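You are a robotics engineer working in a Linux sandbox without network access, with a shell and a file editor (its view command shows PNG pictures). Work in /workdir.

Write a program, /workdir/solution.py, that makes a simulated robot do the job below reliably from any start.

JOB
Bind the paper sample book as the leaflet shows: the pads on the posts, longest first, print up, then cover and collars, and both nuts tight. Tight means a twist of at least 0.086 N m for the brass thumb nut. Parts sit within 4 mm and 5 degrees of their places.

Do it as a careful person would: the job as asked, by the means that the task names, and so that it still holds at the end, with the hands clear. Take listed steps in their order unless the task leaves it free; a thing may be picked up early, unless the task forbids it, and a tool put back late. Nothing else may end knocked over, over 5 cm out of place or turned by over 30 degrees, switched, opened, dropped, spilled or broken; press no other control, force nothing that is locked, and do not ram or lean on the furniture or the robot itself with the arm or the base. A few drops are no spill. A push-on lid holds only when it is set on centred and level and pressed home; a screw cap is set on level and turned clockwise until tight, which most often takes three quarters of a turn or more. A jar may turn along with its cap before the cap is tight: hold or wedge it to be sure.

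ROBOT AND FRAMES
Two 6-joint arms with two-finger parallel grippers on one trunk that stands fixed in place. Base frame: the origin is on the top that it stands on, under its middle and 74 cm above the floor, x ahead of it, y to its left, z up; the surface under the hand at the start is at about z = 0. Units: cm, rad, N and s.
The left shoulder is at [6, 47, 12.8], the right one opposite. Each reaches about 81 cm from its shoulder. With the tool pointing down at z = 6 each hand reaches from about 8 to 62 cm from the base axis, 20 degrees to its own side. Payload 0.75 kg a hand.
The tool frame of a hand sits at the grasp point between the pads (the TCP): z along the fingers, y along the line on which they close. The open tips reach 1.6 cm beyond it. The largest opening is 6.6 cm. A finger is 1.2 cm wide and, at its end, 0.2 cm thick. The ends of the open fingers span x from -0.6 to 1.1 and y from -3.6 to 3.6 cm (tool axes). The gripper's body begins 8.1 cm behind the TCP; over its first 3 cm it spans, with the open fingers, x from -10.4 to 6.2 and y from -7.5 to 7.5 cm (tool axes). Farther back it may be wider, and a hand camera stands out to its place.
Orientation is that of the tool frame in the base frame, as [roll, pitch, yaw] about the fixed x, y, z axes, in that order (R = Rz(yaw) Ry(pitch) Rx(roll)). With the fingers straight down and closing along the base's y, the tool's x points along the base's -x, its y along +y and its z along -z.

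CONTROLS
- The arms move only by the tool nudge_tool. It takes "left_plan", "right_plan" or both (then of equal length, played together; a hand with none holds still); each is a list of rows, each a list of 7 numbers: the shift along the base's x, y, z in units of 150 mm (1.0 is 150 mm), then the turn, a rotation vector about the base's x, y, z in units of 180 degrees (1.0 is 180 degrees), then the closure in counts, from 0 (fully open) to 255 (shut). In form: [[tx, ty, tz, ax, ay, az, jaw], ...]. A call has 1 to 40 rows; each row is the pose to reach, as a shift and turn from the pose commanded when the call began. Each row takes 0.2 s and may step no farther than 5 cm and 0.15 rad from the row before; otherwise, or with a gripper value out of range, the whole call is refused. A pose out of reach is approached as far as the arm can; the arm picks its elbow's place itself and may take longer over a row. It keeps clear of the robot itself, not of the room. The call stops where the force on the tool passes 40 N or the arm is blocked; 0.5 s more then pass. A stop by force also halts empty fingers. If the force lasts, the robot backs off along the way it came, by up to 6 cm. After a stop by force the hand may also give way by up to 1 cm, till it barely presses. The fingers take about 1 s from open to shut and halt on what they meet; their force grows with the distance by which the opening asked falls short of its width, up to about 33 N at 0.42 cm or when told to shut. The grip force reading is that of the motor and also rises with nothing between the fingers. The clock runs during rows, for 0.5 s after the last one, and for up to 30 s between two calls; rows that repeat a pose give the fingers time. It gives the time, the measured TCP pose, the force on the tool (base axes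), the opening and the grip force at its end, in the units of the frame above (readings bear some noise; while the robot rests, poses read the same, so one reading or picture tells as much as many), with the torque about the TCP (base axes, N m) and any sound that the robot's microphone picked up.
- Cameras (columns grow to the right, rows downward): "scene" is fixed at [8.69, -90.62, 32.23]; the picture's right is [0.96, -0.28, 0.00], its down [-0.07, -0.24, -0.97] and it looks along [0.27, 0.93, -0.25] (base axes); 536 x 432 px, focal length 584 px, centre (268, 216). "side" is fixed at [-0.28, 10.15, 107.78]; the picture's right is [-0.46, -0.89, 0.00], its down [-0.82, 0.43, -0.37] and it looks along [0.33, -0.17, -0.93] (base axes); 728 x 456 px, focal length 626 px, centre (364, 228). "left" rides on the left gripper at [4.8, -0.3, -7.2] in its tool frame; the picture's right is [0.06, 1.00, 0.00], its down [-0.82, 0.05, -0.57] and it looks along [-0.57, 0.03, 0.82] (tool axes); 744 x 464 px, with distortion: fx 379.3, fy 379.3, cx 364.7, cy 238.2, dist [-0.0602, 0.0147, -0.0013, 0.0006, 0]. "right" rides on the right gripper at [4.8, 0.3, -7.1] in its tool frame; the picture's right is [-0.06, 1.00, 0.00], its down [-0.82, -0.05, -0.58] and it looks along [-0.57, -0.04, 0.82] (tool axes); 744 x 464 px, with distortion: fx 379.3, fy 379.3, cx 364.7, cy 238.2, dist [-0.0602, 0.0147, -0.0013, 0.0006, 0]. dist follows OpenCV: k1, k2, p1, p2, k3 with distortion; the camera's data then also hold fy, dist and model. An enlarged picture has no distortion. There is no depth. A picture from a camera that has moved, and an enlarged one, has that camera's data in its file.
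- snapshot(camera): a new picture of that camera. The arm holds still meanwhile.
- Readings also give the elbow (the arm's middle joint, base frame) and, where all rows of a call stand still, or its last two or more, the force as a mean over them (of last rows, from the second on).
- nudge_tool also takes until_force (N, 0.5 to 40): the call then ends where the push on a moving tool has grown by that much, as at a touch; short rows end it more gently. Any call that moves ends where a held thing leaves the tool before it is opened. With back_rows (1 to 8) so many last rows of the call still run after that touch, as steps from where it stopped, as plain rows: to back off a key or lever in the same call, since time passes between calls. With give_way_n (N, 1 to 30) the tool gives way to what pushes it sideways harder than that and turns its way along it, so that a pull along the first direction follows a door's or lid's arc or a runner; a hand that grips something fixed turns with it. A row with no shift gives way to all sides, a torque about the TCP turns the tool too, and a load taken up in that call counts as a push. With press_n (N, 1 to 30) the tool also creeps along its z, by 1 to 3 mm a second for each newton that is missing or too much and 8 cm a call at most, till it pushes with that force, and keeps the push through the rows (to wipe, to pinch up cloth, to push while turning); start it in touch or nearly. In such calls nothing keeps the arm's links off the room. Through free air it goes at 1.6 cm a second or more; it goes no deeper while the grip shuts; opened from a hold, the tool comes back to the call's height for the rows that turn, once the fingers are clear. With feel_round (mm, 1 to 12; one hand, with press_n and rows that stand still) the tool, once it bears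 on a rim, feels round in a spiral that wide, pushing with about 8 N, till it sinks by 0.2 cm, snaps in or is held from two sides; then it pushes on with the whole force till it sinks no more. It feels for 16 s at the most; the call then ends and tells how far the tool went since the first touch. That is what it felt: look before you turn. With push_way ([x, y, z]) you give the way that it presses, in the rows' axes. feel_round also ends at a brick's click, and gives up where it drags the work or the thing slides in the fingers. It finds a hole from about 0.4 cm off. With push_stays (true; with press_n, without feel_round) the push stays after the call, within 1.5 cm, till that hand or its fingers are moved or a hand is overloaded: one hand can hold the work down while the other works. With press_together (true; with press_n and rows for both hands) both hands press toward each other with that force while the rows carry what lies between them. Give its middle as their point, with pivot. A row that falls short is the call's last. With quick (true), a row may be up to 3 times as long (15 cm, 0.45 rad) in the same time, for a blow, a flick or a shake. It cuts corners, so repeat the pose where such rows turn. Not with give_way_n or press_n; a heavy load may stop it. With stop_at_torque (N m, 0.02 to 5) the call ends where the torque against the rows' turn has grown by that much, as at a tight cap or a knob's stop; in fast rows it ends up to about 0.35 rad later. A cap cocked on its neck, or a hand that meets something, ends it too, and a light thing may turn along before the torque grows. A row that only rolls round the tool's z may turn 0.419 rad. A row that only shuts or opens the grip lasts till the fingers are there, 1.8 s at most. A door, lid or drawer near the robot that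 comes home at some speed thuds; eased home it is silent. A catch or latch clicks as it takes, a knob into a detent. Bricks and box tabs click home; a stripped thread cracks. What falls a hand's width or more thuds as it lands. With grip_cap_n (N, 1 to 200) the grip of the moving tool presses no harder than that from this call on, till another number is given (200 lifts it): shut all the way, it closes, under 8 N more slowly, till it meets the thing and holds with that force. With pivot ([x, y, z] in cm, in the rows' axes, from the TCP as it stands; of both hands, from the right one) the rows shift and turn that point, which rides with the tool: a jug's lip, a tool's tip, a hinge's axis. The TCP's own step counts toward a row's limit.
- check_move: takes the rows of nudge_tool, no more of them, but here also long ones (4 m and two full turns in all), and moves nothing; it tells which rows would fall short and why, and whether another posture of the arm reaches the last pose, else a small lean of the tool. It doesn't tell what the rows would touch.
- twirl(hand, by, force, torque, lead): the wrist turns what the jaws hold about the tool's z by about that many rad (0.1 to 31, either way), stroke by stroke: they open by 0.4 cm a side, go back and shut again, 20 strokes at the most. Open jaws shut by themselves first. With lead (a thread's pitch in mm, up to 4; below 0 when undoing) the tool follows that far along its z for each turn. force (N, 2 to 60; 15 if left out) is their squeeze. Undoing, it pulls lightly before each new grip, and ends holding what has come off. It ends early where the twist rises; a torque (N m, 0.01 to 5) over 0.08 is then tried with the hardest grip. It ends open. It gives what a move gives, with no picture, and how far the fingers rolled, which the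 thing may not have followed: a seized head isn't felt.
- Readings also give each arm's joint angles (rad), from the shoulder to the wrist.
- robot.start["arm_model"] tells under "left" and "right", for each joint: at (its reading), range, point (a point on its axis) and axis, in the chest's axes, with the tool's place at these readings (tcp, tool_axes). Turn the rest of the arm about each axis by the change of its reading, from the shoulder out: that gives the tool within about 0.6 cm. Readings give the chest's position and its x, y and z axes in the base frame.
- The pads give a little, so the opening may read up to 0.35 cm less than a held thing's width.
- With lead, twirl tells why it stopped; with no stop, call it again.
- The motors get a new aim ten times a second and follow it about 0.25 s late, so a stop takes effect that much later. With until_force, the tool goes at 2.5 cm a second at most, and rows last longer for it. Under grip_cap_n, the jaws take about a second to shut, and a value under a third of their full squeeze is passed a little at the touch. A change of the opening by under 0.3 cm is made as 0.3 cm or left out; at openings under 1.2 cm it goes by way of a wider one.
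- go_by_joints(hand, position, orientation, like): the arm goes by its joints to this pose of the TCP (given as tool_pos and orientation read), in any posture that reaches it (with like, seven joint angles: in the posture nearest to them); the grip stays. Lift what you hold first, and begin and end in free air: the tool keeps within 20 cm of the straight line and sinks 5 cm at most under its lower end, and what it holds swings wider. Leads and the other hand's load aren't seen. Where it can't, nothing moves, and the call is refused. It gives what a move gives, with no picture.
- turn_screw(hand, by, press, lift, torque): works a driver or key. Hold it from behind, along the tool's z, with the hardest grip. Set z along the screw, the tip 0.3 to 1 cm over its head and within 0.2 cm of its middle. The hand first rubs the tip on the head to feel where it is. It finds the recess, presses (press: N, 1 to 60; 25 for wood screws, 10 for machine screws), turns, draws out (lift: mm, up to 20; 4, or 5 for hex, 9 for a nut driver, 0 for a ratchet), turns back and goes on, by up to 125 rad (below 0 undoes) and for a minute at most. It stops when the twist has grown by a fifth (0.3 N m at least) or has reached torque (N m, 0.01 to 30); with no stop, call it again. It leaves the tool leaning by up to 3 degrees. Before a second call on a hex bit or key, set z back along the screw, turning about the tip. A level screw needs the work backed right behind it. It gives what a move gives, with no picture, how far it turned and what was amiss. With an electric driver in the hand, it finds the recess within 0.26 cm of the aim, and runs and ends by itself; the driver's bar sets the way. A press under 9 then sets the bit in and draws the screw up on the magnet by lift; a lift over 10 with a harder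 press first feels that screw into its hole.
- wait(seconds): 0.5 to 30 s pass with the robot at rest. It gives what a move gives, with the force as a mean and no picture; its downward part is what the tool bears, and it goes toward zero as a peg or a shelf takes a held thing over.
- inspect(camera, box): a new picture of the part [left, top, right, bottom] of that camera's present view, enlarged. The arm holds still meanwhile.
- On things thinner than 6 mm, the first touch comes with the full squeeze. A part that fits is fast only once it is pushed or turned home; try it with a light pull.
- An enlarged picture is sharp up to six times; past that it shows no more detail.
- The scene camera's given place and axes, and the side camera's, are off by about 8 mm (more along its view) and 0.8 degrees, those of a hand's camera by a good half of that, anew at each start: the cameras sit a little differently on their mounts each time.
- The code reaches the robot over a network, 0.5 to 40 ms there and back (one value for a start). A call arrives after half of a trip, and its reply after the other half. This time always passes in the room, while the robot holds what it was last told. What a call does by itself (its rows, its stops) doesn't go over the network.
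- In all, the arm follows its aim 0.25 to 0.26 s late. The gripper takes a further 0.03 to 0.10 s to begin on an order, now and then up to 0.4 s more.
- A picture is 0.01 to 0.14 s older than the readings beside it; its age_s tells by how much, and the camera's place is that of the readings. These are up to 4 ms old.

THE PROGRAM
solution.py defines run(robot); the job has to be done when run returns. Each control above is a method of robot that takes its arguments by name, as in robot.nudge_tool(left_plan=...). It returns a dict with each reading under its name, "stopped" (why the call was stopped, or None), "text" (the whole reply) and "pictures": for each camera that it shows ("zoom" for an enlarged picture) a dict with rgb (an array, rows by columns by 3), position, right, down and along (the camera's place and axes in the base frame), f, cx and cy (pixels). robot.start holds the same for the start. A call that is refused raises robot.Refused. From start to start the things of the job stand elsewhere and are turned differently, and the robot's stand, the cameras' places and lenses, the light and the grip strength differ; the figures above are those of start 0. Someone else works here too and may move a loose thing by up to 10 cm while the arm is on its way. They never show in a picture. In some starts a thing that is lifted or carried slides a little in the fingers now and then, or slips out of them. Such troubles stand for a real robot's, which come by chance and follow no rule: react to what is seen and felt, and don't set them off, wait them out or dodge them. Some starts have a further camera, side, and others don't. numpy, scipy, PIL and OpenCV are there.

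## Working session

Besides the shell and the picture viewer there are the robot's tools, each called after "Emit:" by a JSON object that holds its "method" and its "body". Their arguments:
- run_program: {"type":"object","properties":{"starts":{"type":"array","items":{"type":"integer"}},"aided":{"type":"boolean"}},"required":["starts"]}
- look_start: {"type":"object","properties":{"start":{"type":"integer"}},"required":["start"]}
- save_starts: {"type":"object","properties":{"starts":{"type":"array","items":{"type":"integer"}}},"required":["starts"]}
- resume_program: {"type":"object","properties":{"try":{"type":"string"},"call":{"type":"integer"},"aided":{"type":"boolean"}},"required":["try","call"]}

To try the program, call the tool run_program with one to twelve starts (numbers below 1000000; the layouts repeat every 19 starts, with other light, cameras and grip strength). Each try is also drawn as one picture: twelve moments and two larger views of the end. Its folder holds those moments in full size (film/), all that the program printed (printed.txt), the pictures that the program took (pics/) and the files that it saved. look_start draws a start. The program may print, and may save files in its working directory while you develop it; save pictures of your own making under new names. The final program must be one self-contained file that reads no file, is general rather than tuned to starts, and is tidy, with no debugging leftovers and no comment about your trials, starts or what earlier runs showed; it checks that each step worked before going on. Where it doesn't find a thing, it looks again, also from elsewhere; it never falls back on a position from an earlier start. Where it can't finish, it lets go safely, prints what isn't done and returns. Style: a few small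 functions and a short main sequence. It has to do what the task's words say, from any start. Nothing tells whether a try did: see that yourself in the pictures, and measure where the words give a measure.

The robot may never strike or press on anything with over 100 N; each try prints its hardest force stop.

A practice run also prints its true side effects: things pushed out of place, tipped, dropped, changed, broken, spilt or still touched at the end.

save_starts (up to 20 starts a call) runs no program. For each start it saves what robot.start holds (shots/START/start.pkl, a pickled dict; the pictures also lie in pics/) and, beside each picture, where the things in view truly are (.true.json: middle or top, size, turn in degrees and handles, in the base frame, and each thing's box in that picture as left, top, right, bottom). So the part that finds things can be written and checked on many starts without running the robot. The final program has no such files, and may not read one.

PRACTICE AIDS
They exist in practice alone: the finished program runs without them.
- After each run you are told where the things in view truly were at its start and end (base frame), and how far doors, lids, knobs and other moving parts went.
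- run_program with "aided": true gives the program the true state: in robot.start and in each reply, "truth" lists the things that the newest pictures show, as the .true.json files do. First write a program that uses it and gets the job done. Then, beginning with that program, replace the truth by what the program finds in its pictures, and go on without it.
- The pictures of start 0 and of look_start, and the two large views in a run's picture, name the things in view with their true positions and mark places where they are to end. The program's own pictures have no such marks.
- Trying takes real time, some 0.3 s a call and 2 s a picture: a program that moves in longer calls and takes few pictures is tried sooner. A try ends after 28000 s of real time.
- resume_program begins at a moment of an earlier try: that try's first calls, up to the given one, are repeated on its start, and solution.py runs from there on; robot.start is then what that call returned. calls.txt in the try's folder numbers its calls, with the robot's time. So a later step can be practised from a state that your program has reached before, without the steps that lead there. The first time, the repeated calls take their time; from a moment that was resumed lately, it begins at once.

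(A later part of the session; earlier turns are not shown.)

Emit:
{"method": "run_program", "body": {"starts": [59,66,67,68,69,70,71,72,73,74,75,76]}}

```text
start 59: the program ran to its end; ended at 1256 s after 700 calls; force stops 1, the hardest at 49 N; side effects: none; picture: runs/025_start59/film.png
truly, at the start (base frame, cm): black sample pad middle [25.1, -32.0, 1.7], turned -109.0 degrees; purple sample pad middle [34.5, 53.7, 1.7], turned -97.0 degrees; blue sample pad middle [32.4, 36.6, 1.7], turned -97.0 degrees; teal sample pad middle [30.6, -15.7, 1.7], turned -109.0 degrees; green sample pad middle [33.5, 45.2, 1.7], turned -97.0 degrees; yellow sample pad middle [33.3, -7.5, 1.7], turned -109.0 degrees; orange sample pad middle [27.9, -23.8, 1.7], turned -109.0 degrees; red sample pad middle [31.3, 28.1, 1.7], turned -97.0 degrees; pink sample pad middle [47.7, 34.3, 1.7], turned -92.0 degrees; leather cover middle [47.4, 25.7, 1.7], turned -92.0 degrees; steel collar middle [20.1, 3.0, 0.3], turned -12.0 degrees; steel collar middle [43.0, 0.6, 0.3], turned -57.0 degrees; brass thumb nut middle [44.9, -21.1, 0.7], turned 88.0 degrees; brass thumb nut middle [29.7, 0.6, 0.6], turned -164.0 degrees; back board middle [31.3, 10.0, 4.4], turned -90.0 degrees; leaflet middle [63.6, 5.9, 13.3], turned -93.0 degrees
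truly, at the end (base frame, cm): black sample pad middle [31.6, 10.0, 1.3], turned -90.0 degrees; purple sample pad middle [32.5, 9.9, 1.9], turned -90.0 degrees; blue sample pad middle [33.2, 9.9, 2.5], turned -90.0 degrees; teal sample pad middle [33.9, 9.9, 3.1], turned -90.0 degrees; green sample pad middle [34.7, 10.0, 3.7], turned -89.0 degrees; yellow sample pad middle [35.4, 10.1, 4.3], turned -90.0 degrees; orange sample pad middle [36.2, 10.1, 4.9], turned -90.0 degrees; red sample pad middle [37.0, 10.1, 5.5], turned -91.0 degrees; pink sample pad middle [37.7, 10.1, 6.1], turned -91.0 degrees; leather cover middle [38.4, 10.0, 6.6], turned -90.0 degrees; steel collar middle [40.4, 8.2, 7.2], turned 71.0 degrees; steel collar middle [40.4, 11.9, 7.1], turned -73.0 degrees; brass thumb nut middle [15.9, -20.3, 0.7], turned -127.0 degrees; brass thumb nut middle [40.5, 11.8, 8.0], turned 177.0 degrees; ribbed rest middle [32.9, 40.9, 0.7], turned -97.0 degrees; ribbed rest middle [29.2, -19.8, 0.7], turned -109.0 degrees
[642] nut: stopped in row 2 (right hand): the force on the tool passed its limit 
[700] Not done: nut

start 66: the program ran to its end; ended at 1283 s after 732 calls; force stops 0; side effects: none; picture: runs/025_start66/film.png
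truly, at the start (base frame, cm): black sample pad middle [24.9, -29.6, 1.7], turned -97.0 degrees; purple sample pad middle [24.8, 48.0, 1.7], turned -88.0 degrees; blue sample pad middle [25.5, 30.8, 1.7], turned -88.0 degrees; teal sample pad middle [26.9, -12.5, 1.7], turned -97.0 degrees; green sample pad middle [25.2, 39.4, 1.7], turned -88.0 degrees; yellow sample pad middle [27.9, -4.0, 1.7], turned -97.0 degrees; orange sample pad middle [25.9, -21.1, 1.7], turned -97.0 degrees; red sample pad middle [25.8, 22.3, 1.7], turned -88.0 degrees; pink sample pad middle [45.9, 35.6, 1.7], turned -102.0 degrees; leather cover middle [44.2, 27.2, 1.7], turned -102.0 degrees; steel collar middle [38.1, -31.3, 0.3], turned 58.0 degrees; steel collar middle [48.5, 7.7, 0.3], turned -34.0 degrees; brass thumb nut middle [43.0, -25.5, 0.6], turned -162.0 degrees; brass thumb nut middle [32.9, 3.3, 0.6], turned 54.0 degrees; back board middle [31.3, 10.0, 4.4], turned -90.0 degrees; peg board middle [47.0, -12.0, 0.7], turned -90.0 degrees
truly, at the end (base frame, cm): black sample pad middle [31.7, 10.1, 1.3], turned -90.0 degrees; purple sample pad middle [32.5, 10.1, 1.9], turned -90.0 degrees; blue sample pad middle [33.2, 10.4, 2.5], turned -92.0 degrees; teal sample pad middle [34.0, 10.3, 3.1], turned -92.0 degrees; green sample pad middle [34.7, 10.3, 3.7], turned -92.0 degrees; yellow sample pad middle [35.5, 10.3, 4.3], turned -92.0 degrees; orange sample pad middle [36.2, 10.0, 4.9], turned -88.0 degrees; red sample pad middle [37.0, 10.0, 5.5], turned -88.0 degrees; pink sample pad middle [37.7, 10.0, 6.1], turned -88.0 degrees; leather cover middle [38.4, 10.2, 6.6], turned -91.0 degrees; steel collar middle [40.5, 8.3, 7.1], turned 82.0 degrees; steel collar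 middle [40.5, 11.9, 7.1], turned 53.0 degrees; brass thumb nut middle [40.5, 8.3, 8.0], turned -152.0 degrees; brass thumb nut middle [40.5, 11.9, 8.0], turned 84.0 degrees; ribbed rest middle [25.4, 35.1, 0.7], turned -88.0 degrees; ribbed rest middle [45.0, 31.4, 0.7], turned -102.0 degrees
[274] orange pad: it is not where it was seen
[306] orange pad: it is nowhere to be seen
[732] The book is bound.

start 67: the program ran to its end; ended at 1154 s after 659 calls; force stops 0; side effects: none; picture: runs/025_start67/film.png
truly, at the start (base frame, cm): black sample pad middle [29.7, -47.5, 1.7], turned -92.0 degrees; purple sample pad middle [25.6, 38.4, 1.7], turned -85.0 degrees; blue sample pad middle [27.1, 21.3, 1.7], turned -85.0 degrees; teal sample pad middle [30.3, -30.3, 1.7], turned -92.0 degrees; green sample pad middle [26.3, 29.8, 1.7], turned -85.0 degrees; yellow sample pad middle [30.6, -21.7, 1.7], turned -92.0 degrees; orange sample pad middle [30.0, -38.9, 1.7], turned -92.0 degrees; red sample pad middle [27.8, 12.7, 1.7], turned -85.0 degrees; pink sample pad middle [47.5, 23.7, 1.7], turned -106.0 degrees; leather cover middle [45.2, 15.4, 1.7], turned -106.0 degrees; steel collar middle [48.2, -1.9, 0.3], turned 160.0 degrees; steel collar middle [38.5, 8.2, 0.3], turned -104.0 degrees; brass thumb nut middle [50.4, -10.3, 0.6], turned -175.0 degrees; brass thumb nut middle [23.7, -12.4, 0.6], turned -66.0 degrees; ribbed rest middle [30.2, -34.6, 0.7], turned -92.0 degrees; peg board middle [47.0, -27.0, 0.7], turned -90.0 degrees
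truly, at the end (base frame, cm): black sample pad middle [31.7, -5.0, 1.3], turned -90.0 degrees; purple sample pad middle [32.3, -5.0, 1.9], turned -90.0 degrees; blue sample pad middle [33.2, -5.0, 2.5], turned -90.0 degrees; teal sample pad middle [33.9, -4.9, 3.1], turned -91.0 degrees; green sample pad middle [34.6, -5.0, 3.7], turned -91.0 degrees; yellow sample pad middle [35.4, -4.9, 4.3], turned -91.0 degrees; orange sample pad middle [36.1, -4.9, 4.9], turned -91.0 degrees; red sample pad middle [37.0, -4.9, 5.5], turned -91.0 degrees; pink sample pad middle [37.6, -4.9, 6.1], turned -91.0 degrees; leather cover middle [38.4, -4.9, 6.6], turned -91.0 degrees; steel collar middle [40.5, -6.8, 7.1], turned 141.0 degrees; steel collar middle [40.5, -3.2, 7.1], turned -92.0 degrees; brass thumb nut middle [40.5, -3.2, 8.0], turned -58.0 degrees; brass thumb nut middle [40.5, -6.8, 8.0], turned 159.0 degrees; ribbed rest middle [30.4, -34.1, 0.7], turned -92.0 degrees; ribbed rest middle [26.7, 25.5, 0.7], turned -85.0 degrees
[411] collar: it cannot be lined up with the posts
[659] The book is bound.

start 68: the program ran to its end; ended at 888 s after 623 calls; force stops 0; side effects: wj book collar is still touched; picture: runs/025_start68/film.png
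truly, at the start (base frame, cm): black sample pad middle [26.8, -29.0, 1.7], turned -104.0 degrees; purple sample pad middle [28.7, 50.6, 1.7], turned -86.0 degrees; blue sample pad middle [30.0, 33.4, 1.7], turned -86.0 degrees; teal sample pad middle [31.1, -12.3, 1.7], turned -104.0 degrees; green sample pad middle [29.3, 42.0, 1.7], turned -86.0 degrees; yellow sample pad middle [33.2, -4.0, 1.7], turned -104.0 degrees; orange sample pad middle [28.9, -20.6, 1.7], turned -104.0 degrees; red sample pad middle [30.7, 24.9, 1.7], turned -86.0 degrees; pink sample pad middle [46.9, 32.3, 1.7], turned -74.0 degrees; leather cover middle [49.2, 24.1, 1.7], turned -74.0 degrees; steel collar middle [46.4, -30.0, 0.3], turned -79.0 degrees; steel collar middle [51.9, -17.5, 0.3], turned 12.0 degrees; brass thumb nut middle [41.8, -23.5, 0.6], turned -178.0 degrees; brass thumb nut middle [47.5, 5.5, 0.6], turned -68.0 degrees; back board middle [31.3, 10.0, 4.4], turned -90.0 degrees; ribbed rest middle [30.0, -16.5, 0.7], turned -104.0 degrees
truly, at the end (base frame, cm): black sample pad middle [31.7, 10.2, 1.6], turned -90.0 degrees; purple sample pad middle [32.5, 10.1, 2.2], turned -91.0 degrees; blue sample pad middle [33.2, 10.1, 2.8], turned -91.0 degrees; teal sample pad middle [34.0, 10.1, 3.4], turned -92.0 degrees; green sample pad middle [34.7, 10.0, 4.0], turned -92.0 degrees; yellow sample pad middle [35.5, 10.0, 4.6], turned -91.0 degrees; orange sample pad middle [36.2, 9.9, 5.2], turned -91.0 degrees; red sample pad middle [37.0, 9.8, 5.8], turned -91.0 degrees; pink sample pad middle [37.7, 9.7, 6.4], turned -91.0 degrees; leather cover middle [38.5, 9.5, 6.9], turned -91.0 degrees; steel collar middle [41.3, 13.4, 10.7], turned 26.0 degrees; steel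 collar middle [51.9, -17.5, 0.3], turned 12.0 degrees; brass thumb nut middle [41.8, -23.5, 0.6], turned -178.0 degrees; brass thumb nut middle [47.5, 5.5, 0.6], turned -68.0 degrees; back board middle [31.3, 9.7, 4.7], turned -90.0 degrees; ribbed rest middle [48.0, 28.2, 0.7], turned -74.0 degrees
[43] black pad: stopped in row 8 (right hand): the held thing left the tool; the
[474] collar: it cannot be lined up with the posts
[505] collar: it cannot be lined up with the posts
stuck

start 69: the program ran to its end; ended at 1219 s after 716 calls; force stops 0; side effects: none; picture: runs/025_start69/film.png
truly, at the start (base frame, cm): black sample pad middle [24.6, -27.1, 1.7], turned -104.0 degrees; purple sample pad middle [33.3, 50.2, 1.7], turned -104.0 degrees; blue sample pad middle [29.2, 33.5, 1.7], turned -104.0 degrees; teal sample pad middle [28.8, -10.4, 1.7], turned -104.0 degrees; green sample pad middle [31.3, 41.9, 1.7], turned -104.0 degrees; yellow sample pad middle [30.9, -2.1, 1.7], turned -104.0 degrees; orange sample pad middle [26.7, -18.7, 1.7], turned -104.0 degrees; red sample pad middle [27.1, 25.2, 1.7], turned -104.0 degrees; pink sample pad middle [44.9, 36.8, 1.7], turned -95.0 degrees; leather cover middle [44.1, 28.2, 1.7], turned -95.0 degrees; steel collar middle [48.7, -30.1, 0.3], turned -28.0 degrees; steel collar middle [46.1, 1.7, 0.3], turned 104.0 degrees; brass thumb nut middle [51.9, -25.4, 0.6], turned 143.0 degrees; brass thumb nut middle [47.7, 9.9, 0.6], turned -141.0 degrees; back board middle [31.3, 10.0, 4.4], turned -90.0 degrees; ribbed rest middle [27.8, -14.6, 0.7], turned -104.0 degrees
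truly, at the end (base frame, cm): black sample pad middle [31.6, 10.0, 1.3], turned -90.0 degrees; purple sample pad middle [32.5, 10.0, 1.9], turned -90.0 degrees; blue sample pad middle [33.2, 10.1, 2.5], turned -90.0 degrees; teal sample pad middle [33.9, 10.0, 3.1], turned -90.0 degrees; green sample pad middle [34.7, 10.1, 3.7], turned -91.0 degrees; yellow sample pad middle [35.4, 10.1, 4.3], turned -91.0 degrees; orange sample pad middle [36.1, 10.1, 4.9], turned -91.0 degrees; red sample pad middle [37.0, 10.1, 5.5], turned -91.0 degrees; pink sample pad middle [37.7, 10.0, 6.1], turned -90.0 degrees; leather cover middle [38.4, 10.1, 6.6], turned -91.0 degrees; steel collar middle [40.5, 8.2, 7.1], turned 0.0 degrees; steel collar middle [40.4, 11.8, 7.1], turned 154.0 degrees; brass thumb nut middle [40.5, 11.8, 8.0], turned 106.0 degrees; brass thumb nut middle [40.5, 8.2, 8.0], turned -112.0 degrees; ribbed rest middle [30.2, 37.7, 0.7], turned -104.0 degrees; ribbed rest middle [44.5, 32.5, 0.7], turned -95.0 degrees
[716] The book is bound.

start 70: the program ran to its end; ended at 1472 s after 960 calls; force stops 0; side effects: none; picture: runs/025_start70/film.png
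truly, at the start (base frame, cm): black sample pad middle [17.9, -29.0, 1.7], turned -102.0 degrees; purple sample pad middle [25.0, 48.9, 1.7], turned -104.0 degrees; blue sample pad middle [20.9, 32.2, 1.7], turned -104.0 degrees; teal sample pad middle [21.4, -12.2, 1.7], turned -102.0 degrees; green sample pad middle [22.9, 40.5, 1.7], turned -104.0 degrees; yellow sample pad middle [23.2, -3.8, 1.7], turned -102.0 degrees; orange sample pad middle [19.7, -20.6, 1.7], turned -102.0 degrees; red sample pad middle [18.9, 23.8, 1.7], turned -104.0 degrees; pink sample pad middle [47.5, 38.8, 1.7], turned -110.0 degrees; leather cover middle [44.6, 30.7, 1.7], turned -110.0 degrees; steel collar middle [45.4, 20.6, 0.3], turned 37.0 degrees; steel collar middle [55.1, -24.0, 0.3], turned -133.0 degrees; brass thumb nut middle [36.8, -23.1, 0.6], turned -117.0 degrees; brass thumb nut middle [33.9, -17.4, 0.6], turned -140.0 degrees; back board middle [31.3, 10.0, 4.4], turned -90.0 degrees; peg board middle [47.0, -12.0, 0.7], turned -90.0 degrees
truly, at the end (base frame, cm): black sample pad middle [31.7, 10.0, 1.3], turned -90.0 degrees; purple sample pad middle [32.5, 10.0, 1.9], turned -90.0 degrees; blue sample pad middle [33.3, 10.0, 2.5], turned -90.0 degrees; teal sample pad middle [34.0, 10.0, 3.1], turned -90.0 degrees; green sample pad middle [34.8, 10.0, 3.7], turned -90.0 degrees; yellow sample pad middle [35.5, 10.0, 4.3], turned -90.0 degrees; orange sample pad middle [36.3, 10.1, 4.9], turned -91.0 degrees; red sample pad middle [37.0, 10.1, 5.5], turned -92.0 degrees; pink sample pad middle [37.8, 10.1, 6.1], turned -92.0 degrees; leather cover middle [38.5, 10.1, 6.6], turned -92.0 degrees; steel collar middle [40.5, 11.8, 7.1], turned 42.0 degrees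; steel collar middle [40.5, 8.2, 7.1], turned -117.0 degrees; brass thumb nut middle [40.6, 8.1, 8.0], turned -98.0 degrees; brass thumb nut middle [40.6, 11.7, 8.0], turned -156.0 degrees; ribbed rest middle [21.9, 36.4, 0.7], turned -104.0 degrees; ribbed rest middle [46.0, 34.7, 0.7], turned -110.0 degrees
[960] The book is bound.

start 71: the program ran to its end; ended at 1522 s after 900 calls; force stops 0; side effects: none; picture: runs/025_start71/film.png
truly, at the start (base frame, cm): black sample pad middle [27.5, -39.7, 1.7], turned -96.0 degrees; purple sample pad middle [23.9, 36.8, 1.7], turned -72.0 degrees; blue sample pad middle [29.1, 20.4, 1.7], turned -72.0 degrees; teal sample pad middle [29.4, -22.6, 1.7], turned -96.0 degrees; green sample pad middle [26.5, 28.6, 1.7], turned -72.0 degrees; yellow sample pad middle [30.3, -14.1, 1.7], turned -96.0 degrees; orange sample pad middle [28.4, -31.2, 1.7], turned -96.0 degrees; red sample pad middle [31.7, 12.2, 1.7], turned -72.0 degrees; pink sample pad middle [44.7, 20.7, 1.7], turned -95.0 degrees; leather cover middle [43.9, 12.1, 1.7], turned -95.0 degrees; steel collar middle [43.1, -8.8, 0.3], turned 44.0 degrees; steel collar middle [52.1, 6.3, 0.3], turned 34.0 degrees; brass thumb nut middle [27.3, -7.4, 0.6], turned -165.0 degrees; brass thumb nut middle [35.0, -6.6, 0.6], turned 114.0 degrees; ribbed rest middle [28.9, -26.9, 0.7], turned -96.0 degrees; peg board middle [47.0, -22.0, 0.7], turned -90.0 degrees
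truly, at the end (base frame, cm): black sample pad middle [31.7, 0.0, 1.3], turned -90.0 degrees; purple sample pad middle [32.4, 0.0, 1.9], turned -90.0 degrees; blue sample pad middle [33.2, 0.1, 2.5], turned -90.0 degrees; teal sample pad middle [33.9, -0.1, 3.1], turned -90.0 degrees; green sample pad middle [34.7, 0.0, 3.7], turned -90.0 degrees; yellow sample pad middle [35.4, -0.1, 4.3], turned -90.0 degrees; orange sample pad middle [36.2, -0.1, 4.9], turned -90.0 degrees; red sample pad middle [36.9, 0.0, 5.5], turned -90.0 degrees; pink sample pad middle [37.7, 0.0, 6.1], turned -90.0 degrees; leather cover middle [38.5, 0.0, 6.6], turned -91.0 degrees; steel collar middle [40.6, -1.8, 7.2], turned 31.0 degrees; steel collar middle [40.5, 1.8, 7.2], turned 23.0 degrees; brass thumb nut middle [27.3, -7.4, 0.6], turned -165.0 degrees; brass thumb nut middle [40.5, -1.8, 8.0], turned -20.0 degrees; ribbed rest middle [29.0, -26.7, 0.7], turned -96.0 degrees; ribbed rest middle [27.8, 24.5, 0.7], turned -72.0 degrees
[505] nut: it is not where it was seen
[545] nut: it is not where it was seen
[545] nut: no hand can get at it
[615] nut: no hand can get at it
[900] Not done: nut

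start 72: the program ran to its end; ended at 1144 s after 712 calls; force stops 0; side effects: none; picture: runs/025_start72/film.png
truly, at the start (base frame, cm): black sample pad middle [29.9, -42.5, 1.7], turned -98.0 degrees; purple sample pad middle [25.8, 37.8, 1.7], turned -109.0 degrees; blue sample pad middle [20.2, 21.5, 1.7], turned -109.0 degrees; teal sample pad middle [32.3, -25.5, 1.7], turned -98.0 degrees; green sample pad middle [23.0, 29.7, 1.7], turned -109.0 degrees; yellow sample pad middle [33.5, -17.0, 1.7], turned -98.0 degrees; orange sample pad middle [31.1, -34.0, 1.7], turned -98.0 degrees; red sample pad middle [17.3, 13.4, 1.7], turned -109.0 degrees; pink sample pad middle [41.7, 24.8, 1.7], turned -97.0 degrees; leather cover middle [40.6, 16.3, 1.7], turned -97.0 degrees; steel collar middle [53.5, -36.6, 0.3], turned -66.0 degrees; steel collar middle [48.4, 0.6, 0.3], turned 144.0 degrees; brass thumb nut middle [40.0, -32.4, 0.6], turned 32.0 degrees; brass thumb nut middle [20.5, -28.6, 0.6], turned 115.0 degrees; ribbed rest middle [31.7, -29.7, 0.7], turned -98.0 degrees; peg board middle [47.0, -22.0, 0.7], turned -90.0 degrees
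truly, at the end (base frame, cm): black sample pad middle [31.7, -0.1, 1.3], turned -89.0 degrees; purple sample pad middle [32.4, -0.1, 1.9], turned -90.0 degrees; blue sample pad middle [33.2, -0.1, 2.5], turned -90.0 degrees; teal sample pad middle [34.0, -0.2, 3.1], turned -89.0 degrees; green sample pad middle [34.7, -0.2, 3.7], turned -89.0 degrees; yellow sample pad middle [35.4, -0.2, 4.3], turned -89.0 degrees; orange sample pad middle [36.2, -0.2, 4.9], turned -89.0 degrees; red sample pad middle [36.9, -0.2, 5.5], turned -89.0 degrees; pink sample pad middle [37.7, -0.1, 6.1], turned -89.0 degrees; leather cover middle [38.4, -0.1, 6.6], turned -89.0 degrees; steel collar middle [40.5, -1.9, 7.2], turned -52.0 degrees; steel collar middle [48.4, 0.6, 0.3], turned 144.0 degrees; brass thumb nut middle [40.0, -32.4, 0.6], turned 32.0 degrees; brass thumb nut middle [20.5, -28.6, 0.6], turned 115.0 degrees; ribbed rest middle [41.1, 20.5, 0.7], turned -97.0 degrees; reply card pack middle [67.0, 45.0, 4.5], turned -83.0 degrees
[377] collar: no hand can get at it
[411] collar: it is not where it was seen
[443] collar: no hand can get at it
[536] collar: it is not where it was seen
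stuck

start 73: the program ran to its end; ended at 1227 s after 728 calls; force stops 0; side effects: none; picture: runs/025_start73/film.png
truly, at the start (base frame, cm): black sample pad middle [24.6, -32.5, 1.7], turned -98.0 degrees; purple sample pad middle [23.8, 48.0, 1.7], turned -102.0 degrees; blue sample pad middle [20.3, 31.2, 1.7], turned -102.0 degrees; teal sample pad middle [26.9, -15.5, 1.7], turned -98.0 degrees; green sample pad middle [22.0, 39.6, 1.7], turned -102.0 degrees; yellow sample pad middle [28.1, -7.0, 1.7], turned -98.0 degrees; orange sample pad middle [25.8, -24.0, 1.7], turned -98.0 degrees; red sample pad middle [18.6, 22.8, 1.7], turned -102.0 degrees; pink sample pad middle [43.3, 40.5, 1.7], turned -52.0 degrees; leather cover middle [48.6, 33.6, 1.7], turned -52.0 degrees; steel collar middle [29.0, 0.7, 0.3], turned 0.0 degrees; steel collar middle [36.2, 19.3, 0.3], turned 177.0 degrees; brass thumb nut middle [32.6, 21.0, 0.6], turned -113.0 degrees; brass thumb nut middle [49.1, 11.4, 0.6], turned 179.0 degrees; back board middle [31.3, 10.0, 4.4], turned -90.0 degrees; ribbed rest middle [26.3, -19.8, 0.7], turned -98.0 degrees
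truly, at the end (base frame, cm): black sample pad middle [31.7, 10.0, 1.3], turned -90.0 degrees; purple sample pad middle [32.5, 10.2, 1.9], turned -91.0 degrees; blue sample pad middle [33.2, 10.2, 2.5], turned -91.0 degrees; teal sample pad middle [34.0, 10.3, 3.1], turned -92.0 degrees; green sample pad middle [34.7, 10.2, 3.7], turned -92.0 degrees; yellow sample pad middle [35.5, 10.2, 4.3], turned -91.0 degrees; orange sample pad middle [36.2, 10.1, 4.9], turned -91.0 degrees; red sample pad middle [37.0, 10.1, 5.5], turned -92.0 degrees; pink sample pad middle [37.7, 10.1, 6.1], turned -92.0 degrees; leather cover middle [38.5, 10.1, 6.6], turned -92.0 degrees; steel collar middle [40.5, 11.8, 7.1], turned 79.0 degrees; steel collar middle [40.5, 8.2, 7.1], turned -159.0 degrees; brass thumb nut middle [40.5, 11.8, 8.0], turned -173.0 degrees; brass thumb nut middle [40.5, 8.2, 8.0], turned -167.0 degrees; ribbed rest middle [21.2, 35.4, 0.7], turned -102.0 degrees; ribbed rest middle [46.0, 37.0, 0.7], turned -52.0 degrees
[586] nut: no hand can get at it
[620] nut: it is not where it was seen
[728] The book is bound.

start 74: the program ran to its end; ended at 1267 s after 752 calls; force stops 0; side effects: none; picture: runs/025_start74/film.png
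truly, at the start (base frame, cm): black sample pad middle [30.8, -51.5, 1.7], turned -93.0 degrees; purple sample pad middle [23.1, 32.0, 1.7], turned -93.0 degrees; blue sample pad middle [22.1, 14.8, 1.7], turned -93.0 degrees; teal sample pad middle [31.6, -34.3, 1.7], turned -93.0 degrees; green sample pad middle [22.6, 23.4, 1.7], turned -93.0 degrees; yellow sample pad middle [32.0, -25.7, 1.7], turned -93.0 degrees; orange sample pad middle [31.2, -42.9, 1.7], turned -93.0 degrees; red sample pad middle [21.6, 6.2, 1.7], turned -93.0 degrees; pink sample pad middle [37.5, 21.3, 1.7], turned -71.0 degrees; leather cover middle [40.2, 13.1, 1.7], turned -71.0 degrees; steel collar middle [26.7, -1.7, 0.3], turned -157.0 degrees; steel collar middle [51.0, -9.2, 0.3], turned -11.0 degrees; brass thumb nut middle [52.2, 1.2, 0.6], turned -108.0 degrees; brass thumb nut middle [17.5, -20.2, 0.6], turned -106.0 degrees; ribbed rest middle [31.4, -38.6, 0.7], turned -93.0 degrees; peg board middle [47.0, -32.0, 0.7], turned -90.0 degrees
truly, at the end (base frame, cm): black sample pad middle [31.7, -10.0, 1.3], turned -90.0 degrees; purple sample pad middle [32.4, -10.0, 1.9], turned -90.0 degrees; blue sample pad middle [33.2, -10.0, 2.5], turned -90.0 degrees; teal sample pad middle [33.9, -10.0, 3.1], turned -90.0 degrees; green sample pad middle [34.6, -10.0, 3.7], turned -91.0 degrees; yellow sample pad middle [35.4, -10.0, 4.3], turned -91.0 degrees; orange sample pad middle [36.2, -10.0, 4.9], turned -90.0 degrees; red sample pad middle [36.9, -10.0, 5.5], turned -91.0 degrees; pink sample pad middle [37.7, -10.0, 6.1], turned -91.0 degrees; leather cover middle [38.4, -10.0, 6.6], turned -91.0 degrees; steel collar middle [40.5, -11.8, 7.1], turned 150.0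 degrees; steel collar middle [40.5, -8.2, 7.1], turned -17.0 degrees; brass thumb nut middle [40.5, -8.2, 8.0], turned 127.0 degrees; brass thumb nut middle [40.5, -11.8, 8.0], turned 153.0 degrees; ribbed rest middle [31.5, -38.6, 0.7], turned -93.0 degrees; peg board middle [47.0, -32.0, 0.7], turned -90.0 degrees
[752] The book is bound.

start 75: the program ran to its end; ended at 1340 s after 770 calls; force stops 0; side effects: none; picture: runs/025_start75/film.png
truly, at the start (base frame, cm): black sample pad middle [32.8, -53.6, 1.7], turned -91.0 degrees; purple sample pad middle [18.2, 30.3, 1.7], turned -88.0 degrees; blue sample pad middle [18.9, 13.1, 1.7], turned -88.0 degrees; teal sample pad middle [33.0, -36.4, 1.7], turned -91.0 degrees; green sample pad middle [18.5, 21.7, 1.7], turned -88.0 degrees; yellow sample pad middle [33.1, -27.8, 1.7], turned -91.0 degrees; orange sample pad middle [32.9, -45.0, 1.7], turned -91.0 degrees; red sample pad middle [19.2, 4.5, 1.7], turned -88.0 degrees; pink sample pad middle [44.0, 22.4, 1.7], turned -61.0 degrees; leather cover middle [48.1, 14.8, 1.7], turned -61.0 degrees; steel collar middle [52.5, -21.8, 0.3], turned 114.0 degrees; steel collar middle [49.4, 1.0, 0.3], turned -153.0 degrees; brass thumb nut middle [34.9, 6.0, 0.6], turned 164.0 degrees; brass thumb nut middle [16.1, -37.6, 0.6], turned 24.0 degrees; ribbed rest middle [33.0, -40.7, 0.7], turned -91.0 degrees; peg board middle [47.0, -32.0, 0.7], turned -90.0 degrees
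truly, at the end (base frame, cm): black sample pad middle [31.7, -10.0, 1.3], turned -90.0 degrees; purple sample pad middle [32.4, -10.0, 1.9], turned -90.0 degrees; blue sample pad middle [33.2, -10.0, 2.5], turned -90.0 degrees; teal sample pad middle [33.9, -10.0, 3.1], turned -91.0 degrees; green sample pad middle [34.8, -10.0, 3.7], turned -90.0 degrees; yellow sample pad middle [35.4, -10.0, 4.3], turned -90.0 degrees; orange sample pad middle [36.1, -10.1, 4.9], turned -90.0 degrees; red sample pad middle [36.9, -10.1, 5.5], turned -90.0 degrees; pink sample pad middle [37.7, -10.0, 6.1], turned -90.0 degrees; leather cover middle [38.5, -10.0, 6.6], turned -90.0 degrees; steel collar middle [40.5, -8.2, 7.1], turned 109.0 degrees; steel collar middle [40.5, -11.8, 7.1], turned 155.0 degrees; brass thumb nut middle [40.5, -8.2, 8.0], turned 56.0 degrees; brass thumb nut middle [40.5, -11.8, 8.0], turned -71.0 degrees; ribbed rest middle [33.2, -40.3, 0.7], turned -91.0 degrees; peg board middle [47.0, -32.0, 0.7], turned -90.0 degrees
[770] The book is bound.

start 76: the program ran to its end; ended at 1184 s after 754 calls; force stops 0; side effects: wj book nut is still touched; picture: runs/025_start76/film.png
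truly, at the start (base frame, cm): black sample pad middle [32.1, -36.9, 1.7], turned -86.0 degrees; purple sample pad middle [35.9, 43.2, 1.7], turned -106.0 degrees; blue sample pad middle [31.2, 26.6, 1.7], turned -106.0 degrees; teal sample pad middle [30.9, -19.7, 1.7], turned -86.0 degrees; green sample pad middle [33.5, 34.9, 1.7], turned -106.0 degrees; yellow sample pad middle [30.3, -11.2, 1.7], turned -86.0 degrees; orange sample pad middle [31.5, -28.3, 1.7], turned -86.0 degrees; red sample pad middle [28.8, 18.3, 1.7], turned -106.0 degrees; pink sample pad middle [46.6, 23.1, 1.7], turned -90.0 degrees; leather cover middle [46.6, 14.5, 1.7], turned -90.0 degrees; steel collar middle [46.6, -6.0, 0.3], turned -32.0 degrees; steel collar middle [15.8, -6.3, 0.3], turned -169.0 degrees; brass thumb nut middle [50.4, -6.5, 0.6], turned -52.0 degrees; brass thumb nut middle [41.1, -45.1, 0.6], turned -133.0 degrees; back board middle [31.3, 0.0, 4.4], turned -90.0 degrees; ribbed rest middle [46.6, 18.8, 0.7], turned -90.0 degrees
truly, at the end (base frame, cm): black sample pad middle [32.0, 0.0, 1.6], turned -90.0 degrees; purple sample pad middle [32.8, 0.0, 2.3], turned -90.0 degrees; blue sample pad middle [33.5, 0.0, 2.9], turned -90.0 degrees; teal sample pad middle [34.2, 0.0, 3.5], turned -90.0 degrees; green sample pad middle [34.9, 0.0, 4.1], turned -90.0 degrees; yellow sample pad middle [35.6, -0.1, 4.7], turned -90.0 degrees; orange sample pad middle [36.4, -0.1, 5.4], turned -90.0 degrees; red sample pad middle [37.1, -0.1, 6.0], turned -90.0 degrees; pink sample pad middle [37.8, 0.0, 6.6], turned -90.0 degrees; leather cover middle [38.6, 0.0, 7.2], turned -91.0 degrees; steel collar middle [40.6, 1.8, 7.8], turned -139.0 degrees; steel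 collar middle [40.7, -1.8, 7.8], turned 173.0 degrees; brass thumb nut middle [41.0, 3.5, 11.0], turned 19.0 degrees; brass thumb nut middle [40.5, -1.8, 8.7], turned -177.0 degrees; back board middle [31.5, 0.0, 4.7], turned -90.0 degrees; ribbed rest middle [46.6, 18.8, 0.7], turned -90.0 degrees
[592] nut: it cannot be lined up with the posts
[626] nut: it cannot be lined up with the posts
stuck
```

```bash
cd /workdir && sed -n 1,60p runs/025_start68/trace.txt | cut -c1-200
```

```text
[32] PLAN black pad right from [ 35.4 -30.9   2. ] -14.0 tilt 0.0 to [21.  -1.   0.6] 45.0 False
[35]   fit ok 1.00 [0.1 0.3 0.8] [-0.2 -0.5 -0. ] at [ 35.43 -30.89   2.08]
[37]   fit ok 1.00 [ 0.4  0.1 -0.3] [0.2 0.4 0. ] at [ 35.47 -30.89   2.05]
[39]   press [-0.8 -0.4 -1.2] [-0.1  0.1  0.1] [1.0, 1.3, 3.0]
[40]   grip 255 5.5 [ 33.43 -30.49   2.85]
[42]   held ok 1.00 [-0.2 -0.4 -0.2] [-0.1  0.2 -0.7] at [ 35.43 -31.12   6.  ]
[43] PRINT black pad: stopped in row 8 (right hand): the held thing left the tool; the commanded pose is now the measured one
[45] STATE 45
[77] PLAN black pad right from [ 32.3 -22.4   2.9] 6.0 tilt 0.0 to [21.  -1.   0.6] 45.0 False
[80]   fit ok 1.00 [ 0.1 -0.4  0.3] [ 1.4 -0.4  0. ] at [ 32.3  -22.48   2.92]
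[82]   fit ok 1.00 [ 0.3  0.4 -0.1] [0.4 0.1 0.1] at [ 32.33 -22.44   2.91]
[84]   press [-0.6 -0.6 -1.3] [-0.1 -0.1  0.2] [0.7, 0.8, 7.1]
[85]   grip 255 5.5 [ 30.3  -22.85   3.56]
[87]   held ok 1.00 [ 0.4 -0.6 -0.3] [ 0.2  0.5 -1.1] at [ 32.26 -22.69   6.65]
[91]   press [-1.4 -0.9  0.2] [-0.2  0.3  0.1] [0.3, 1.2, 10.4]
[93] PLAN black pad left from [21.  -1.   0.6] 45.0 tilt 0.0 to [40.2 10.2  1.6] 1.0 True
[98]   fit ok 0.92 [-0.5 -2.4 -0.7] [-0.3  0.6 -0.6] at [20.95 -1.24  0.53]
[100]   fit ok 0.98 [0.1 0.2 0.1] [ 0.2 -0.4 -0.1] at [20.96 -1.22  0.54]
[103]   press [-0.6 -0.2  0.9] [ 0.1 -0.   0.1] [-2.2, 5.2, 10.5]
[104]   grip 255 5.5 [19.51 -2.72  1.61]
[106]   held ok 0.96 [-0.3 -0.3  0.2] [-0.1 -0.4 -0.3] at [21.04 -1.5   4.3 ]
[109]   posts ok 1.00 [ 1.  -0.1  0.4] [0. 0. 0.] at [40.3  10.19  1.04]
[109]   held ok 0.89 [ 0.1 -0.  -0.1] [ 0.1 -0.3  0.1] at [36.08 10.11 10.42]
[114]   settle True [-0.2  0.2 -0.5] [ 0.6  0.8 -0.2]
[115]   sink [38.25 10.2   9.69] [-2.6, 2.5, 0.1]
[116]   sink [38.24 10.25  9.04] [-0.7, 1.6, 1.5]
[117]   held ok 0.87 [ 0.1  0.  -0.1] [-0.1  0.4 -0.1] at [40.3  10.27  7.9 ]
[118]   press [-0.6  1.2 -1.8] [ 0.2  0.3 -0. ] [2.4, -2.6, 12.8]
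[123]   fit ok 0.79 [-2.2  0.5  2.7] [0.9 2.7 0.2] at [40.08 10.24  1.91]
[123] PLAN purple pad left from [36.1 51.4  2. ] 5.0 tilt 0.0 to [40.2 10.2  2.2] 1.0 True
[126]   fit ok 1.00 [ 0.6 -0.5  0.5] [ 0.2  0.1 -0. ] at [36.13 51.31  2.05]
[128]   fit ok 1.00 [ 0.6 -0.   0.1] [-0.1 -0.1 -0. ] at [36.19 51.31  2.06]
[130]   press [-0.4 -0.6 -0.6] [ 0.1 -0.3  0.1] [0.0, 0.3, 2.6]
[131]   grip 255 5.5 [34.22 51.06  2.94]
[133]   held ok 0.96 [ 0.6 -0.1  0.5] [ 0.1  0.1 -0.4] at [36.37 51.19  6.13]
[136]   posts ok 1.00 [-0.3  0.4  0.3] [ 0.  0. -0.] at [40.27 10.23  1.07]
[136]   held ok 0.93 [-0.3  0.2  1.6] [ 0.2 -5.3  0.4] at [36.02 10.35 10.1 ]
[148]   settle False [-0.2 -0.  -0.4] [ 0.3  1.3 -0.1]
[149]   sink [38.33 10.24  9.26] [-4.5, 6.1, -1.3]
[150]   sink [38.34 10.24  8.62] [-0.1, -1.1, 2.8]
[151]   held ok 0.83 [0. 0. 0.] [-0.1  0.3  0. ] at [40.29 10.3   7.7 ]
[152]   press [-0.5  0.5 -0.6] [ 0.4  0.1 -0.1] [3.2, -1.3, 13.7]
[157]   fit ok 0.83 [-0.8 -0.7 -0.1] [ 0.1 -0.4 -0.1] at [40.19 10.16  2.26]
[157] PLAN blue pad left from [36.8 34.1  2. ] 5.0 tilt 0.0 to [40.2 10.2  2.8] 1.0 True
[160]   fit ok 1.00 [0.5 0.1 0.5] [ 0.1  0.  -0. ] at [36.85 34.15  2.05]
[162]   fit ok 1.00 [ 0.5 -0.3 -0. ] [-0.1 -0.2 -0. ] at [36.91 34.12  2.05]
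[166]   press [-3.1  1.4 -0.8] [0.1 0.2 0.1] [0.0, -0.9, 2.7]
[167]   grip 255 5.5 [34.56 34.08  2.84]
[169]   held ok 1.00 [-0.5  0.6  0.1] [-0.   0.1  1.1] at [36.7  34.4   5.86]
[172]   posts ok 0.98 [ 0.  -0.3 -0.1] [ 0.   0.  -0.2] at [40.28 10.2   1.06]
[172]   held ok 0.96 [ 0. -0. -0.] [ 0.1 -0.2 -0. ] at [35.97 10.2   9.98]
[179]   settle True [-0.2 -0.1 -0.2] [ 0.9  0.3 -0. ]
[180]   sink [38.05 10.2   9.32] [-2.5, 2.8, 0.1]
[181]   sink [37.99 10.23  8.53] [-4.1, 4.0, -0.2]
[182]   held ok 0.86 [ 0. -0.  0.] [-0.   0.2 -0. ] at [40.22 10.29  7.69]
[183]   press [-0.3  0.5 -0.5] [-0.1  0.2  0.1] [1.6, -1.9, 13.3]
[188]   fit ok 0.86 [ 0.2 -0.6 -0.3] [ 0.1  0.3 -0.8] at [40.3  10.14  2.83]
[188] PLAN teal pad right from [ 37.4 -13.7   2. ] -14.0 tilt 0.0 to [21.  -1.   0.6] 45.0 False
[192]   fit ok 1.00 [ 0.4 -0.  -0.2] [-0.2  0.  -0.1] at [ 37.4  -13.68   1.98]
[194]   fit ok 1.00 [ 0.1 -0.   0.4] [ 0.1 -0.1  0.1] at [ 37.41 -13.68   2.02]
```

View /workdir/runs/025_start68/film.png

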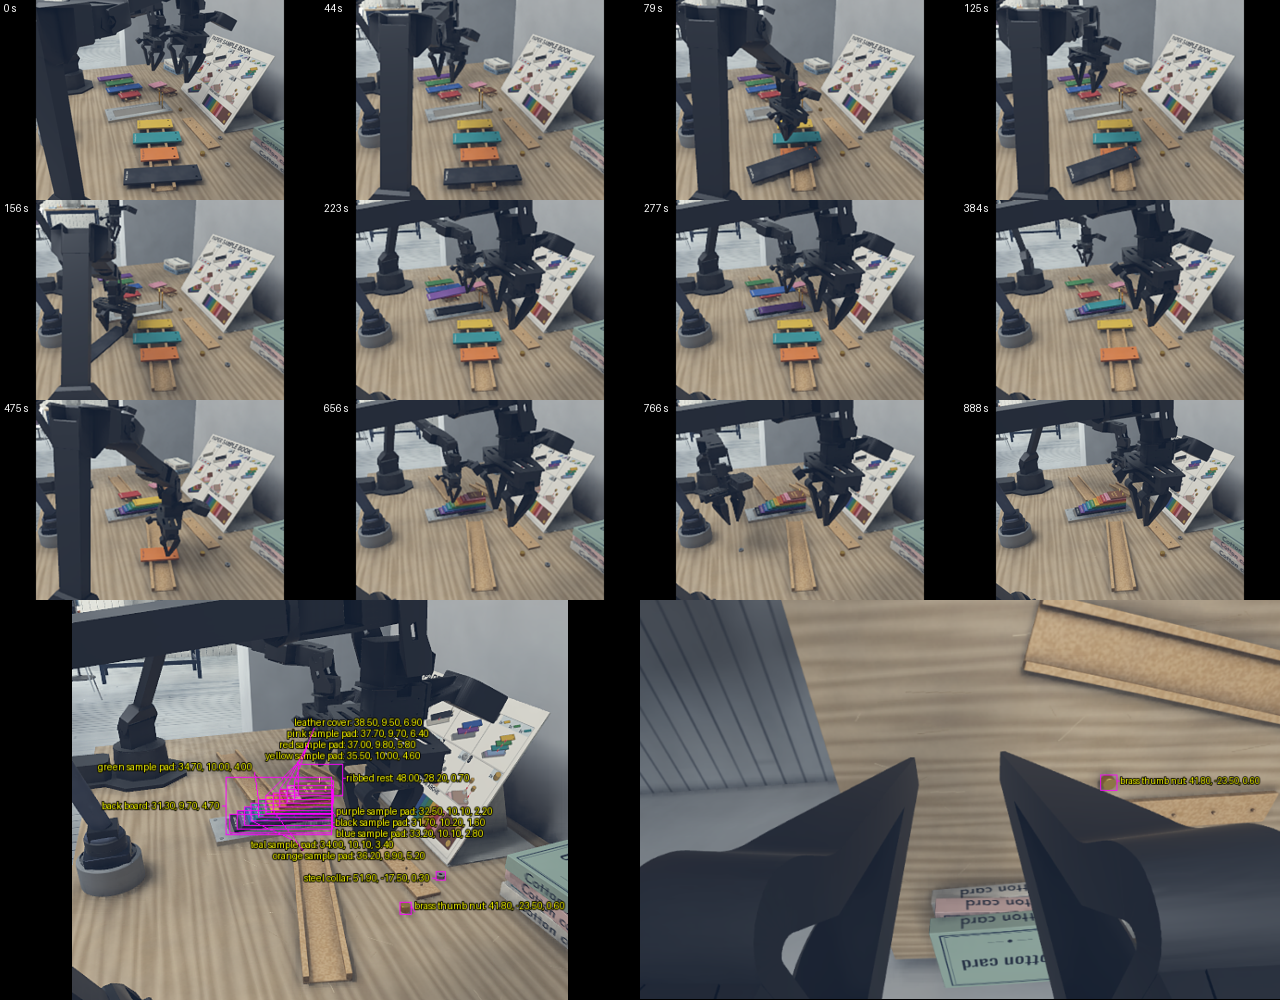

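```bash
cd /workdir && awk '/PLAN red/{p=1} p' runs/025_start68/trace.txt | cut -c1-170 | head -90
```

```text
[349] PLAN red pad left from [33.8 25.2  2. ] 5.0 tilt 0.0 to [40.2 10.2  5.8] 1.0 True
[352]   fit ok 1.00 [ 0.9 -0.1  0.1] [ 0.   0.1 -0. ] at [33.9  25.24  2.01]
[354]   fit ok 1.00 [0.4 0.1 0.2] [0. 0. 0.] at [33.93 25.25  2.03]
[356]   press [-0.9  0.7 -1.7] [ 0.   0.3 -0.1] [0.3, 0.2, 2.9]
[357]   grip 255 5.47 [31.85 25.13  2.8 ]
[359]   held ok 1.00 [ 0.   0.4 -0.1] [-0.1  0.   0.5] at [34.07 25.23  6.05]
[362]   posts ok 0.98 [ 0.3 -0.  -0.1] [ 0.   0.  -0.1] at [40.27 10.24  1.06]
[362]   held ok 0.92 [-0.1  0.   0.1] [-0.  -0.5 -0. ] at [36.13 10.24 10.03]
[366]   settle True [ 0.1  0.  -1.4] [-0.2  0.1  0.1]
[367]   sink [38.2  10.28  9.5 ] [0.6, -0.6, 1.8]
[368]   sink [38.16 10.27  9.03] [-3.9, 3.4, -0.4]
[369]   held ok 0.97 [ 0.1 -0.  -0.1] [ 0.1  0.5 -0. ] at [40.26 10.32  8.2 ]
[370]   press [-0.2  0.4  0. ] [ 0.2 -0.  -0.1] [1.9, -2.6, 13.9]
[375]   fit ok 0.84 [-0.1 -1.5 -0.9] [0.2 0.  0.6] at [40.27 10.09  5.77]
[375] PLAN pink pad left from [49.  33.4  2. ] 17.0 tilt 0.0 to [40.2 10.2  6.4] 1.0 True
[379]   fit ok 1.00 [ 0.9 -0.1  0.3] [ 0.3 -0.   0. ] at [49.12 33.4   2.03]
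[381]   fit ok 1.00 [0.5 0.  0.3] [-0.2 -0.  -0.1] at [49.18 33.4   2.06]
[383]   press [-1.6  0.9 -0.8] [ 0.2 -0.   0.1] [0.5, -0.9, 3.1]
[384]   grip 255 5.47 [47.09 32.92  2.92]
[386]   held ok 1.00 [-0.5  0.1 -0.1] [ 0.1 -0.1  0.2] at [49.2  33.5   5.98]
[390]   posts ok 0.98 [-0.1 -1.  -0.1] [ 0.  -0.  -0.1] at [40.27 10.14  1.05]
[390]   held ok 0.96 [ 0.  -0.1 -0.1] [ 0.1 -0.3  0.1] at [35.91 10.17  9.84]
[395]   settle True [ 0.2  0.1 -0.3] [ 0.7 -0.1 -0. ]
[396]   sink [38.15 10.13  9.6 ] [-3.0, 3.8, 0.5]
[397]   sink [38.19 10.15  9.03] [-2.4, 3.2, 0.3]
[398]   held ok 0.96 [0.1 0.  0. ] [-0.   0.4 -0. ] at [40.27 10.21  8.12]
[400]   press [ 0.7 -0.6 -0.6] [-0.2 -0.1  0. ] [-5.4, 6.7, -0.9]
[405]   fit ok 0.84 [ 0.4 -0.2 -0.9] [-0.  -0.3  0.3] at [40.31 10.12  6.36]
[405] PLAN cover left from [50.7 24.9  1.9] 16.0 tilt 12.0 to [40.2 10.2  6.9] 1.0 True
[409]   fit ok 1.00 [1.1 0.6 0.9] [0.2 0.1 0.3] at [50.83 24.96  1.99]
[411]   fit ok 1.00 [ 0.5 -0.1 -0.2] [-0.1  0.  -0.1] at [50.88 24.95  1.96]
[413]   press [-1.4  2.9 -2.8] [ 0.   0.3 -0.1] [0.4, -1.2, 3.3]
[414]   grip 255 5.47 [48.77 24.69  2.9 ]
[416]   held ok 0.96 [ 0.5  0.2 -0.2] [-0.1  0.2 -0. ] at [50.76 25.43  5.95]
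[420]   posts ok 1.00 [-0.   0.4  0.2] [ 0.  -0.  -0.1] at [40.26 10.18  1.07]
[420]   held ok 0.92 [-0.1  0.   0. ] [ 0.  -0.4 -0. ] at [34.97 10.19  9.99]
[425]   settle True [-0.3 -0.  -0.7] [0.3 0.1 0. ]
[426]   sink [38.2  10.17  9.42] [-2.3, 3.3, -0.1]
[427]   sink [38.12 10.2   8.85] [-0.2, 0.3, 2.9]
[428]   held ok 0.87 [ 0.1  0.  -0.1] [-0.1  0.4  0. ] at [40.25 10.26  7.87]
[430]   press [-0.2  0.1  0.3] [-0.2 -0.1  0.1] [-0.3, 0.2, 6.2]
[435]   fit ok 0.85 [ 0.5  0.3 -0.7] [-0.   0.2 -2. ] at [40.31 10.2   6.9 ]
[444]   press [ 0.5 -4.2 -1.7] [-0.3 -0.3 -0.2] [-2.0, 0.0, 10.8]
[446]   settle True [ 0.1  0.3 -1.1] [1.2 0.2 0. ]
[447]   grip 255 5.5 [28.3  10.1   2.75]
[449] STATE 449
[449] PLAN collar right from [ 46.5 -29.8   0.3] 15.0 tilt 24.0 to [40.2  8.4  7.2] 46.0 True
[454]   examine0 ok 1.00 [-1.4  0.6  1.1] [-0.  0. -0.] at [ 46.36 -29.69   0.41]
[456]   fit ok 1.00 [ 0.5  0.3 -0.2] [-0.  0. -0.] at [ 46.41 -29.66   0.4 ]
[458]   press [ 1.3 -1.8 -0.5] [-0.  -0.  -0.1] [0.5, -0.1, 8.1]
[459]   grip 255 1.38 [ 46.27 -29.72   1.91]
[461]   held ok 0.90 [ 0.1 -0.2  0.4] [-0.1  0.1  0. ] at [ 46.51 -29.71   4.63]
[464]   posts BAD 0.37 [ 2.4 -2.7  1.7] [ 0.  0. -0.] at [40.45  9.94  1.17]
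[464]   held ok 0.94 [ 0.   0.  -0.1] [-0.  -0.1  0. ] at [40.73  8.5  10.14]
[467]   posts BAD 0.68 [-0.5 -6.5  2. ] [0.  0.  0.3] at [40.16  9.55  1.2 ]
[467]   held ok 0.93 [-0.1 -0.   0.1] [ 0.1  0.2 -0. ] at [39.25  8.99 10.54]
[469]   posts BAD 0.65 [ 0.5 -6.   4.6] [0.  0.  0.3] at [40.25  9.61  1.46]
[469]   held ok 0.93 [ 0.1  0.1 -0.1] [-0.1 -0.2  0. ] at [41.72  7.71 10.13]
[472]   posts BAD 0.56 [-0.4 -7.1  2.5] [0. 0. 0.] at [40.16  9.49  1.25]
[472]   held ok 0.93 [-0.  0.  0.] [ 0.1  0.  -0. ] at [39.97  8.73 11.31]
[474]   posts BAD 0.48 [-0.8 -7.3  3.2] [ 0.   0.  -0.4] at [40.12  9.47  1.32]
[474]   held ok 0.94 [ 0.  0. -0.] [-0.  0.  0.] at [40.45  8.41 10.89]
[474] PRINT collar: it cannot be lined up with the posts
[479]   press [1.9 0.  0.4] [ 0.2 -0.  -0.2] [-0.5, 0.6, 6.4]
[481] PLAN collar left from [ 12.  -16.    0.3] -75.0 tilt 24.0 to [40.2 12.   7.2] 1.0 True
[486]   examine0 ok 1.00 [-0.6  2.  -0.8] [ 0. -0.  0.] at [ 12.19 -16.3    0.22]
[488]   fit ok 0.96 [ 0.1 -0.2  0.4] [ 0. -0. -0.] at [ 12.19 -16.32   0.27]
[491]   press [-1.1  1.1 -0.9] [-0.1  0.   0.1] [0.0, -1.0, 12.6]
[492]   grip 255 1.3 [ 12.26 -15.98   1.72]
[494]   held ok 0.76 [ 0.1 -0.1 -0.2] [ 0.8 -0.4  0. ] at [ 12.27 -16.35   4.07]
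[497]   posts BAD 0.12 [ 2.  -2.4 -0.1] [0.  0.  0.1] at [40.46  9.94  1.07]
[497]   held ok 0.78 [-0.4 -0.   0.2] [ 0.1  0.2 -0. ] at [41.09 13.76 11.12]
[499]   posts BAD 0.02 [-0.2 -1.9  0.3] [ 0. -0. -0.] at [40.25  9.99  1.1 ]
[499]   held ok 0.79 [-0.1 -0.   0.1] [-0.1  0.   0. ] at [41.13 10.37 10.98]
[501]   posts BAD 0.08 [-0.5 -0.7  0. ] [ 0. -0. -0.] at [40.22 10.11  1.07]
[501]   held ok 0.76 [-0. -0.  0.] [-0.  0.  0.] at [41.1  12.75 11.04]
[503]   posts BAD 0.10 [-0.4 -0.6  0. ] [ 0. -0. -0.] at [40.23 10.12  1.07]
[503]   held ok 0.81 [-0.2 -0.   0.1] [-0.1  0.1  0. ] at [41.31 11.97 11.01]
[505]   posts BAD 0.06 [ 0.  0. -0.] [ 0. -0.  0.] at [40.27 10.18  1.07]
[505]   held ok 0.78 [ 0.1  0.  -0.1] [ 0.  -0.1 -0. ] at [41.29 13.37 10.98]
[505] PRINT collar: it cannot be lined up with the posts
[510]   press [ 0.9 -1.3  1.3] [-0.2 -0.1 -0.2] [-0.5, 9.2, 2.4]
[512] PLAN collar left from [ 13.  -11.    0.3] -60.0 tilt 12.0 to [40.2 12.   7.2] 1.0 True
[516]   examine0 ok 1.00 [-1.1  0.9 -0.3] [ 0. -0.  0.] at [ 13.14 -11.16   0.27]
[518]   fit ok 0.99 [-0.  -0.5  0. ] [ 0. -0.  0.] at [ 13.13 -11.22   0.27]
[521]   press [-1.1  1.5 -0.4] [ 0.6  0.1 -0.2] [-1.5, 3.0, 10.7]
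[522]   grip 255 1.35 [ 12.86 -11.23   1.7 ]
[524]   held ok 0.85 [ 0.7 -1.1  0.2] [-0.   0.2  0. ] at [ 12.94 -11.4    4.24]
[527]   posts BAD 0.00 [0. 0. 0.] [0. 0. 0.] at [40.26 10.18  1.07]
[527]   held ok 0.86 [-0.2 -0.   0.2] [ 0.1  0.1 -0. ] at [41.32 10.45 11.2 ]
```

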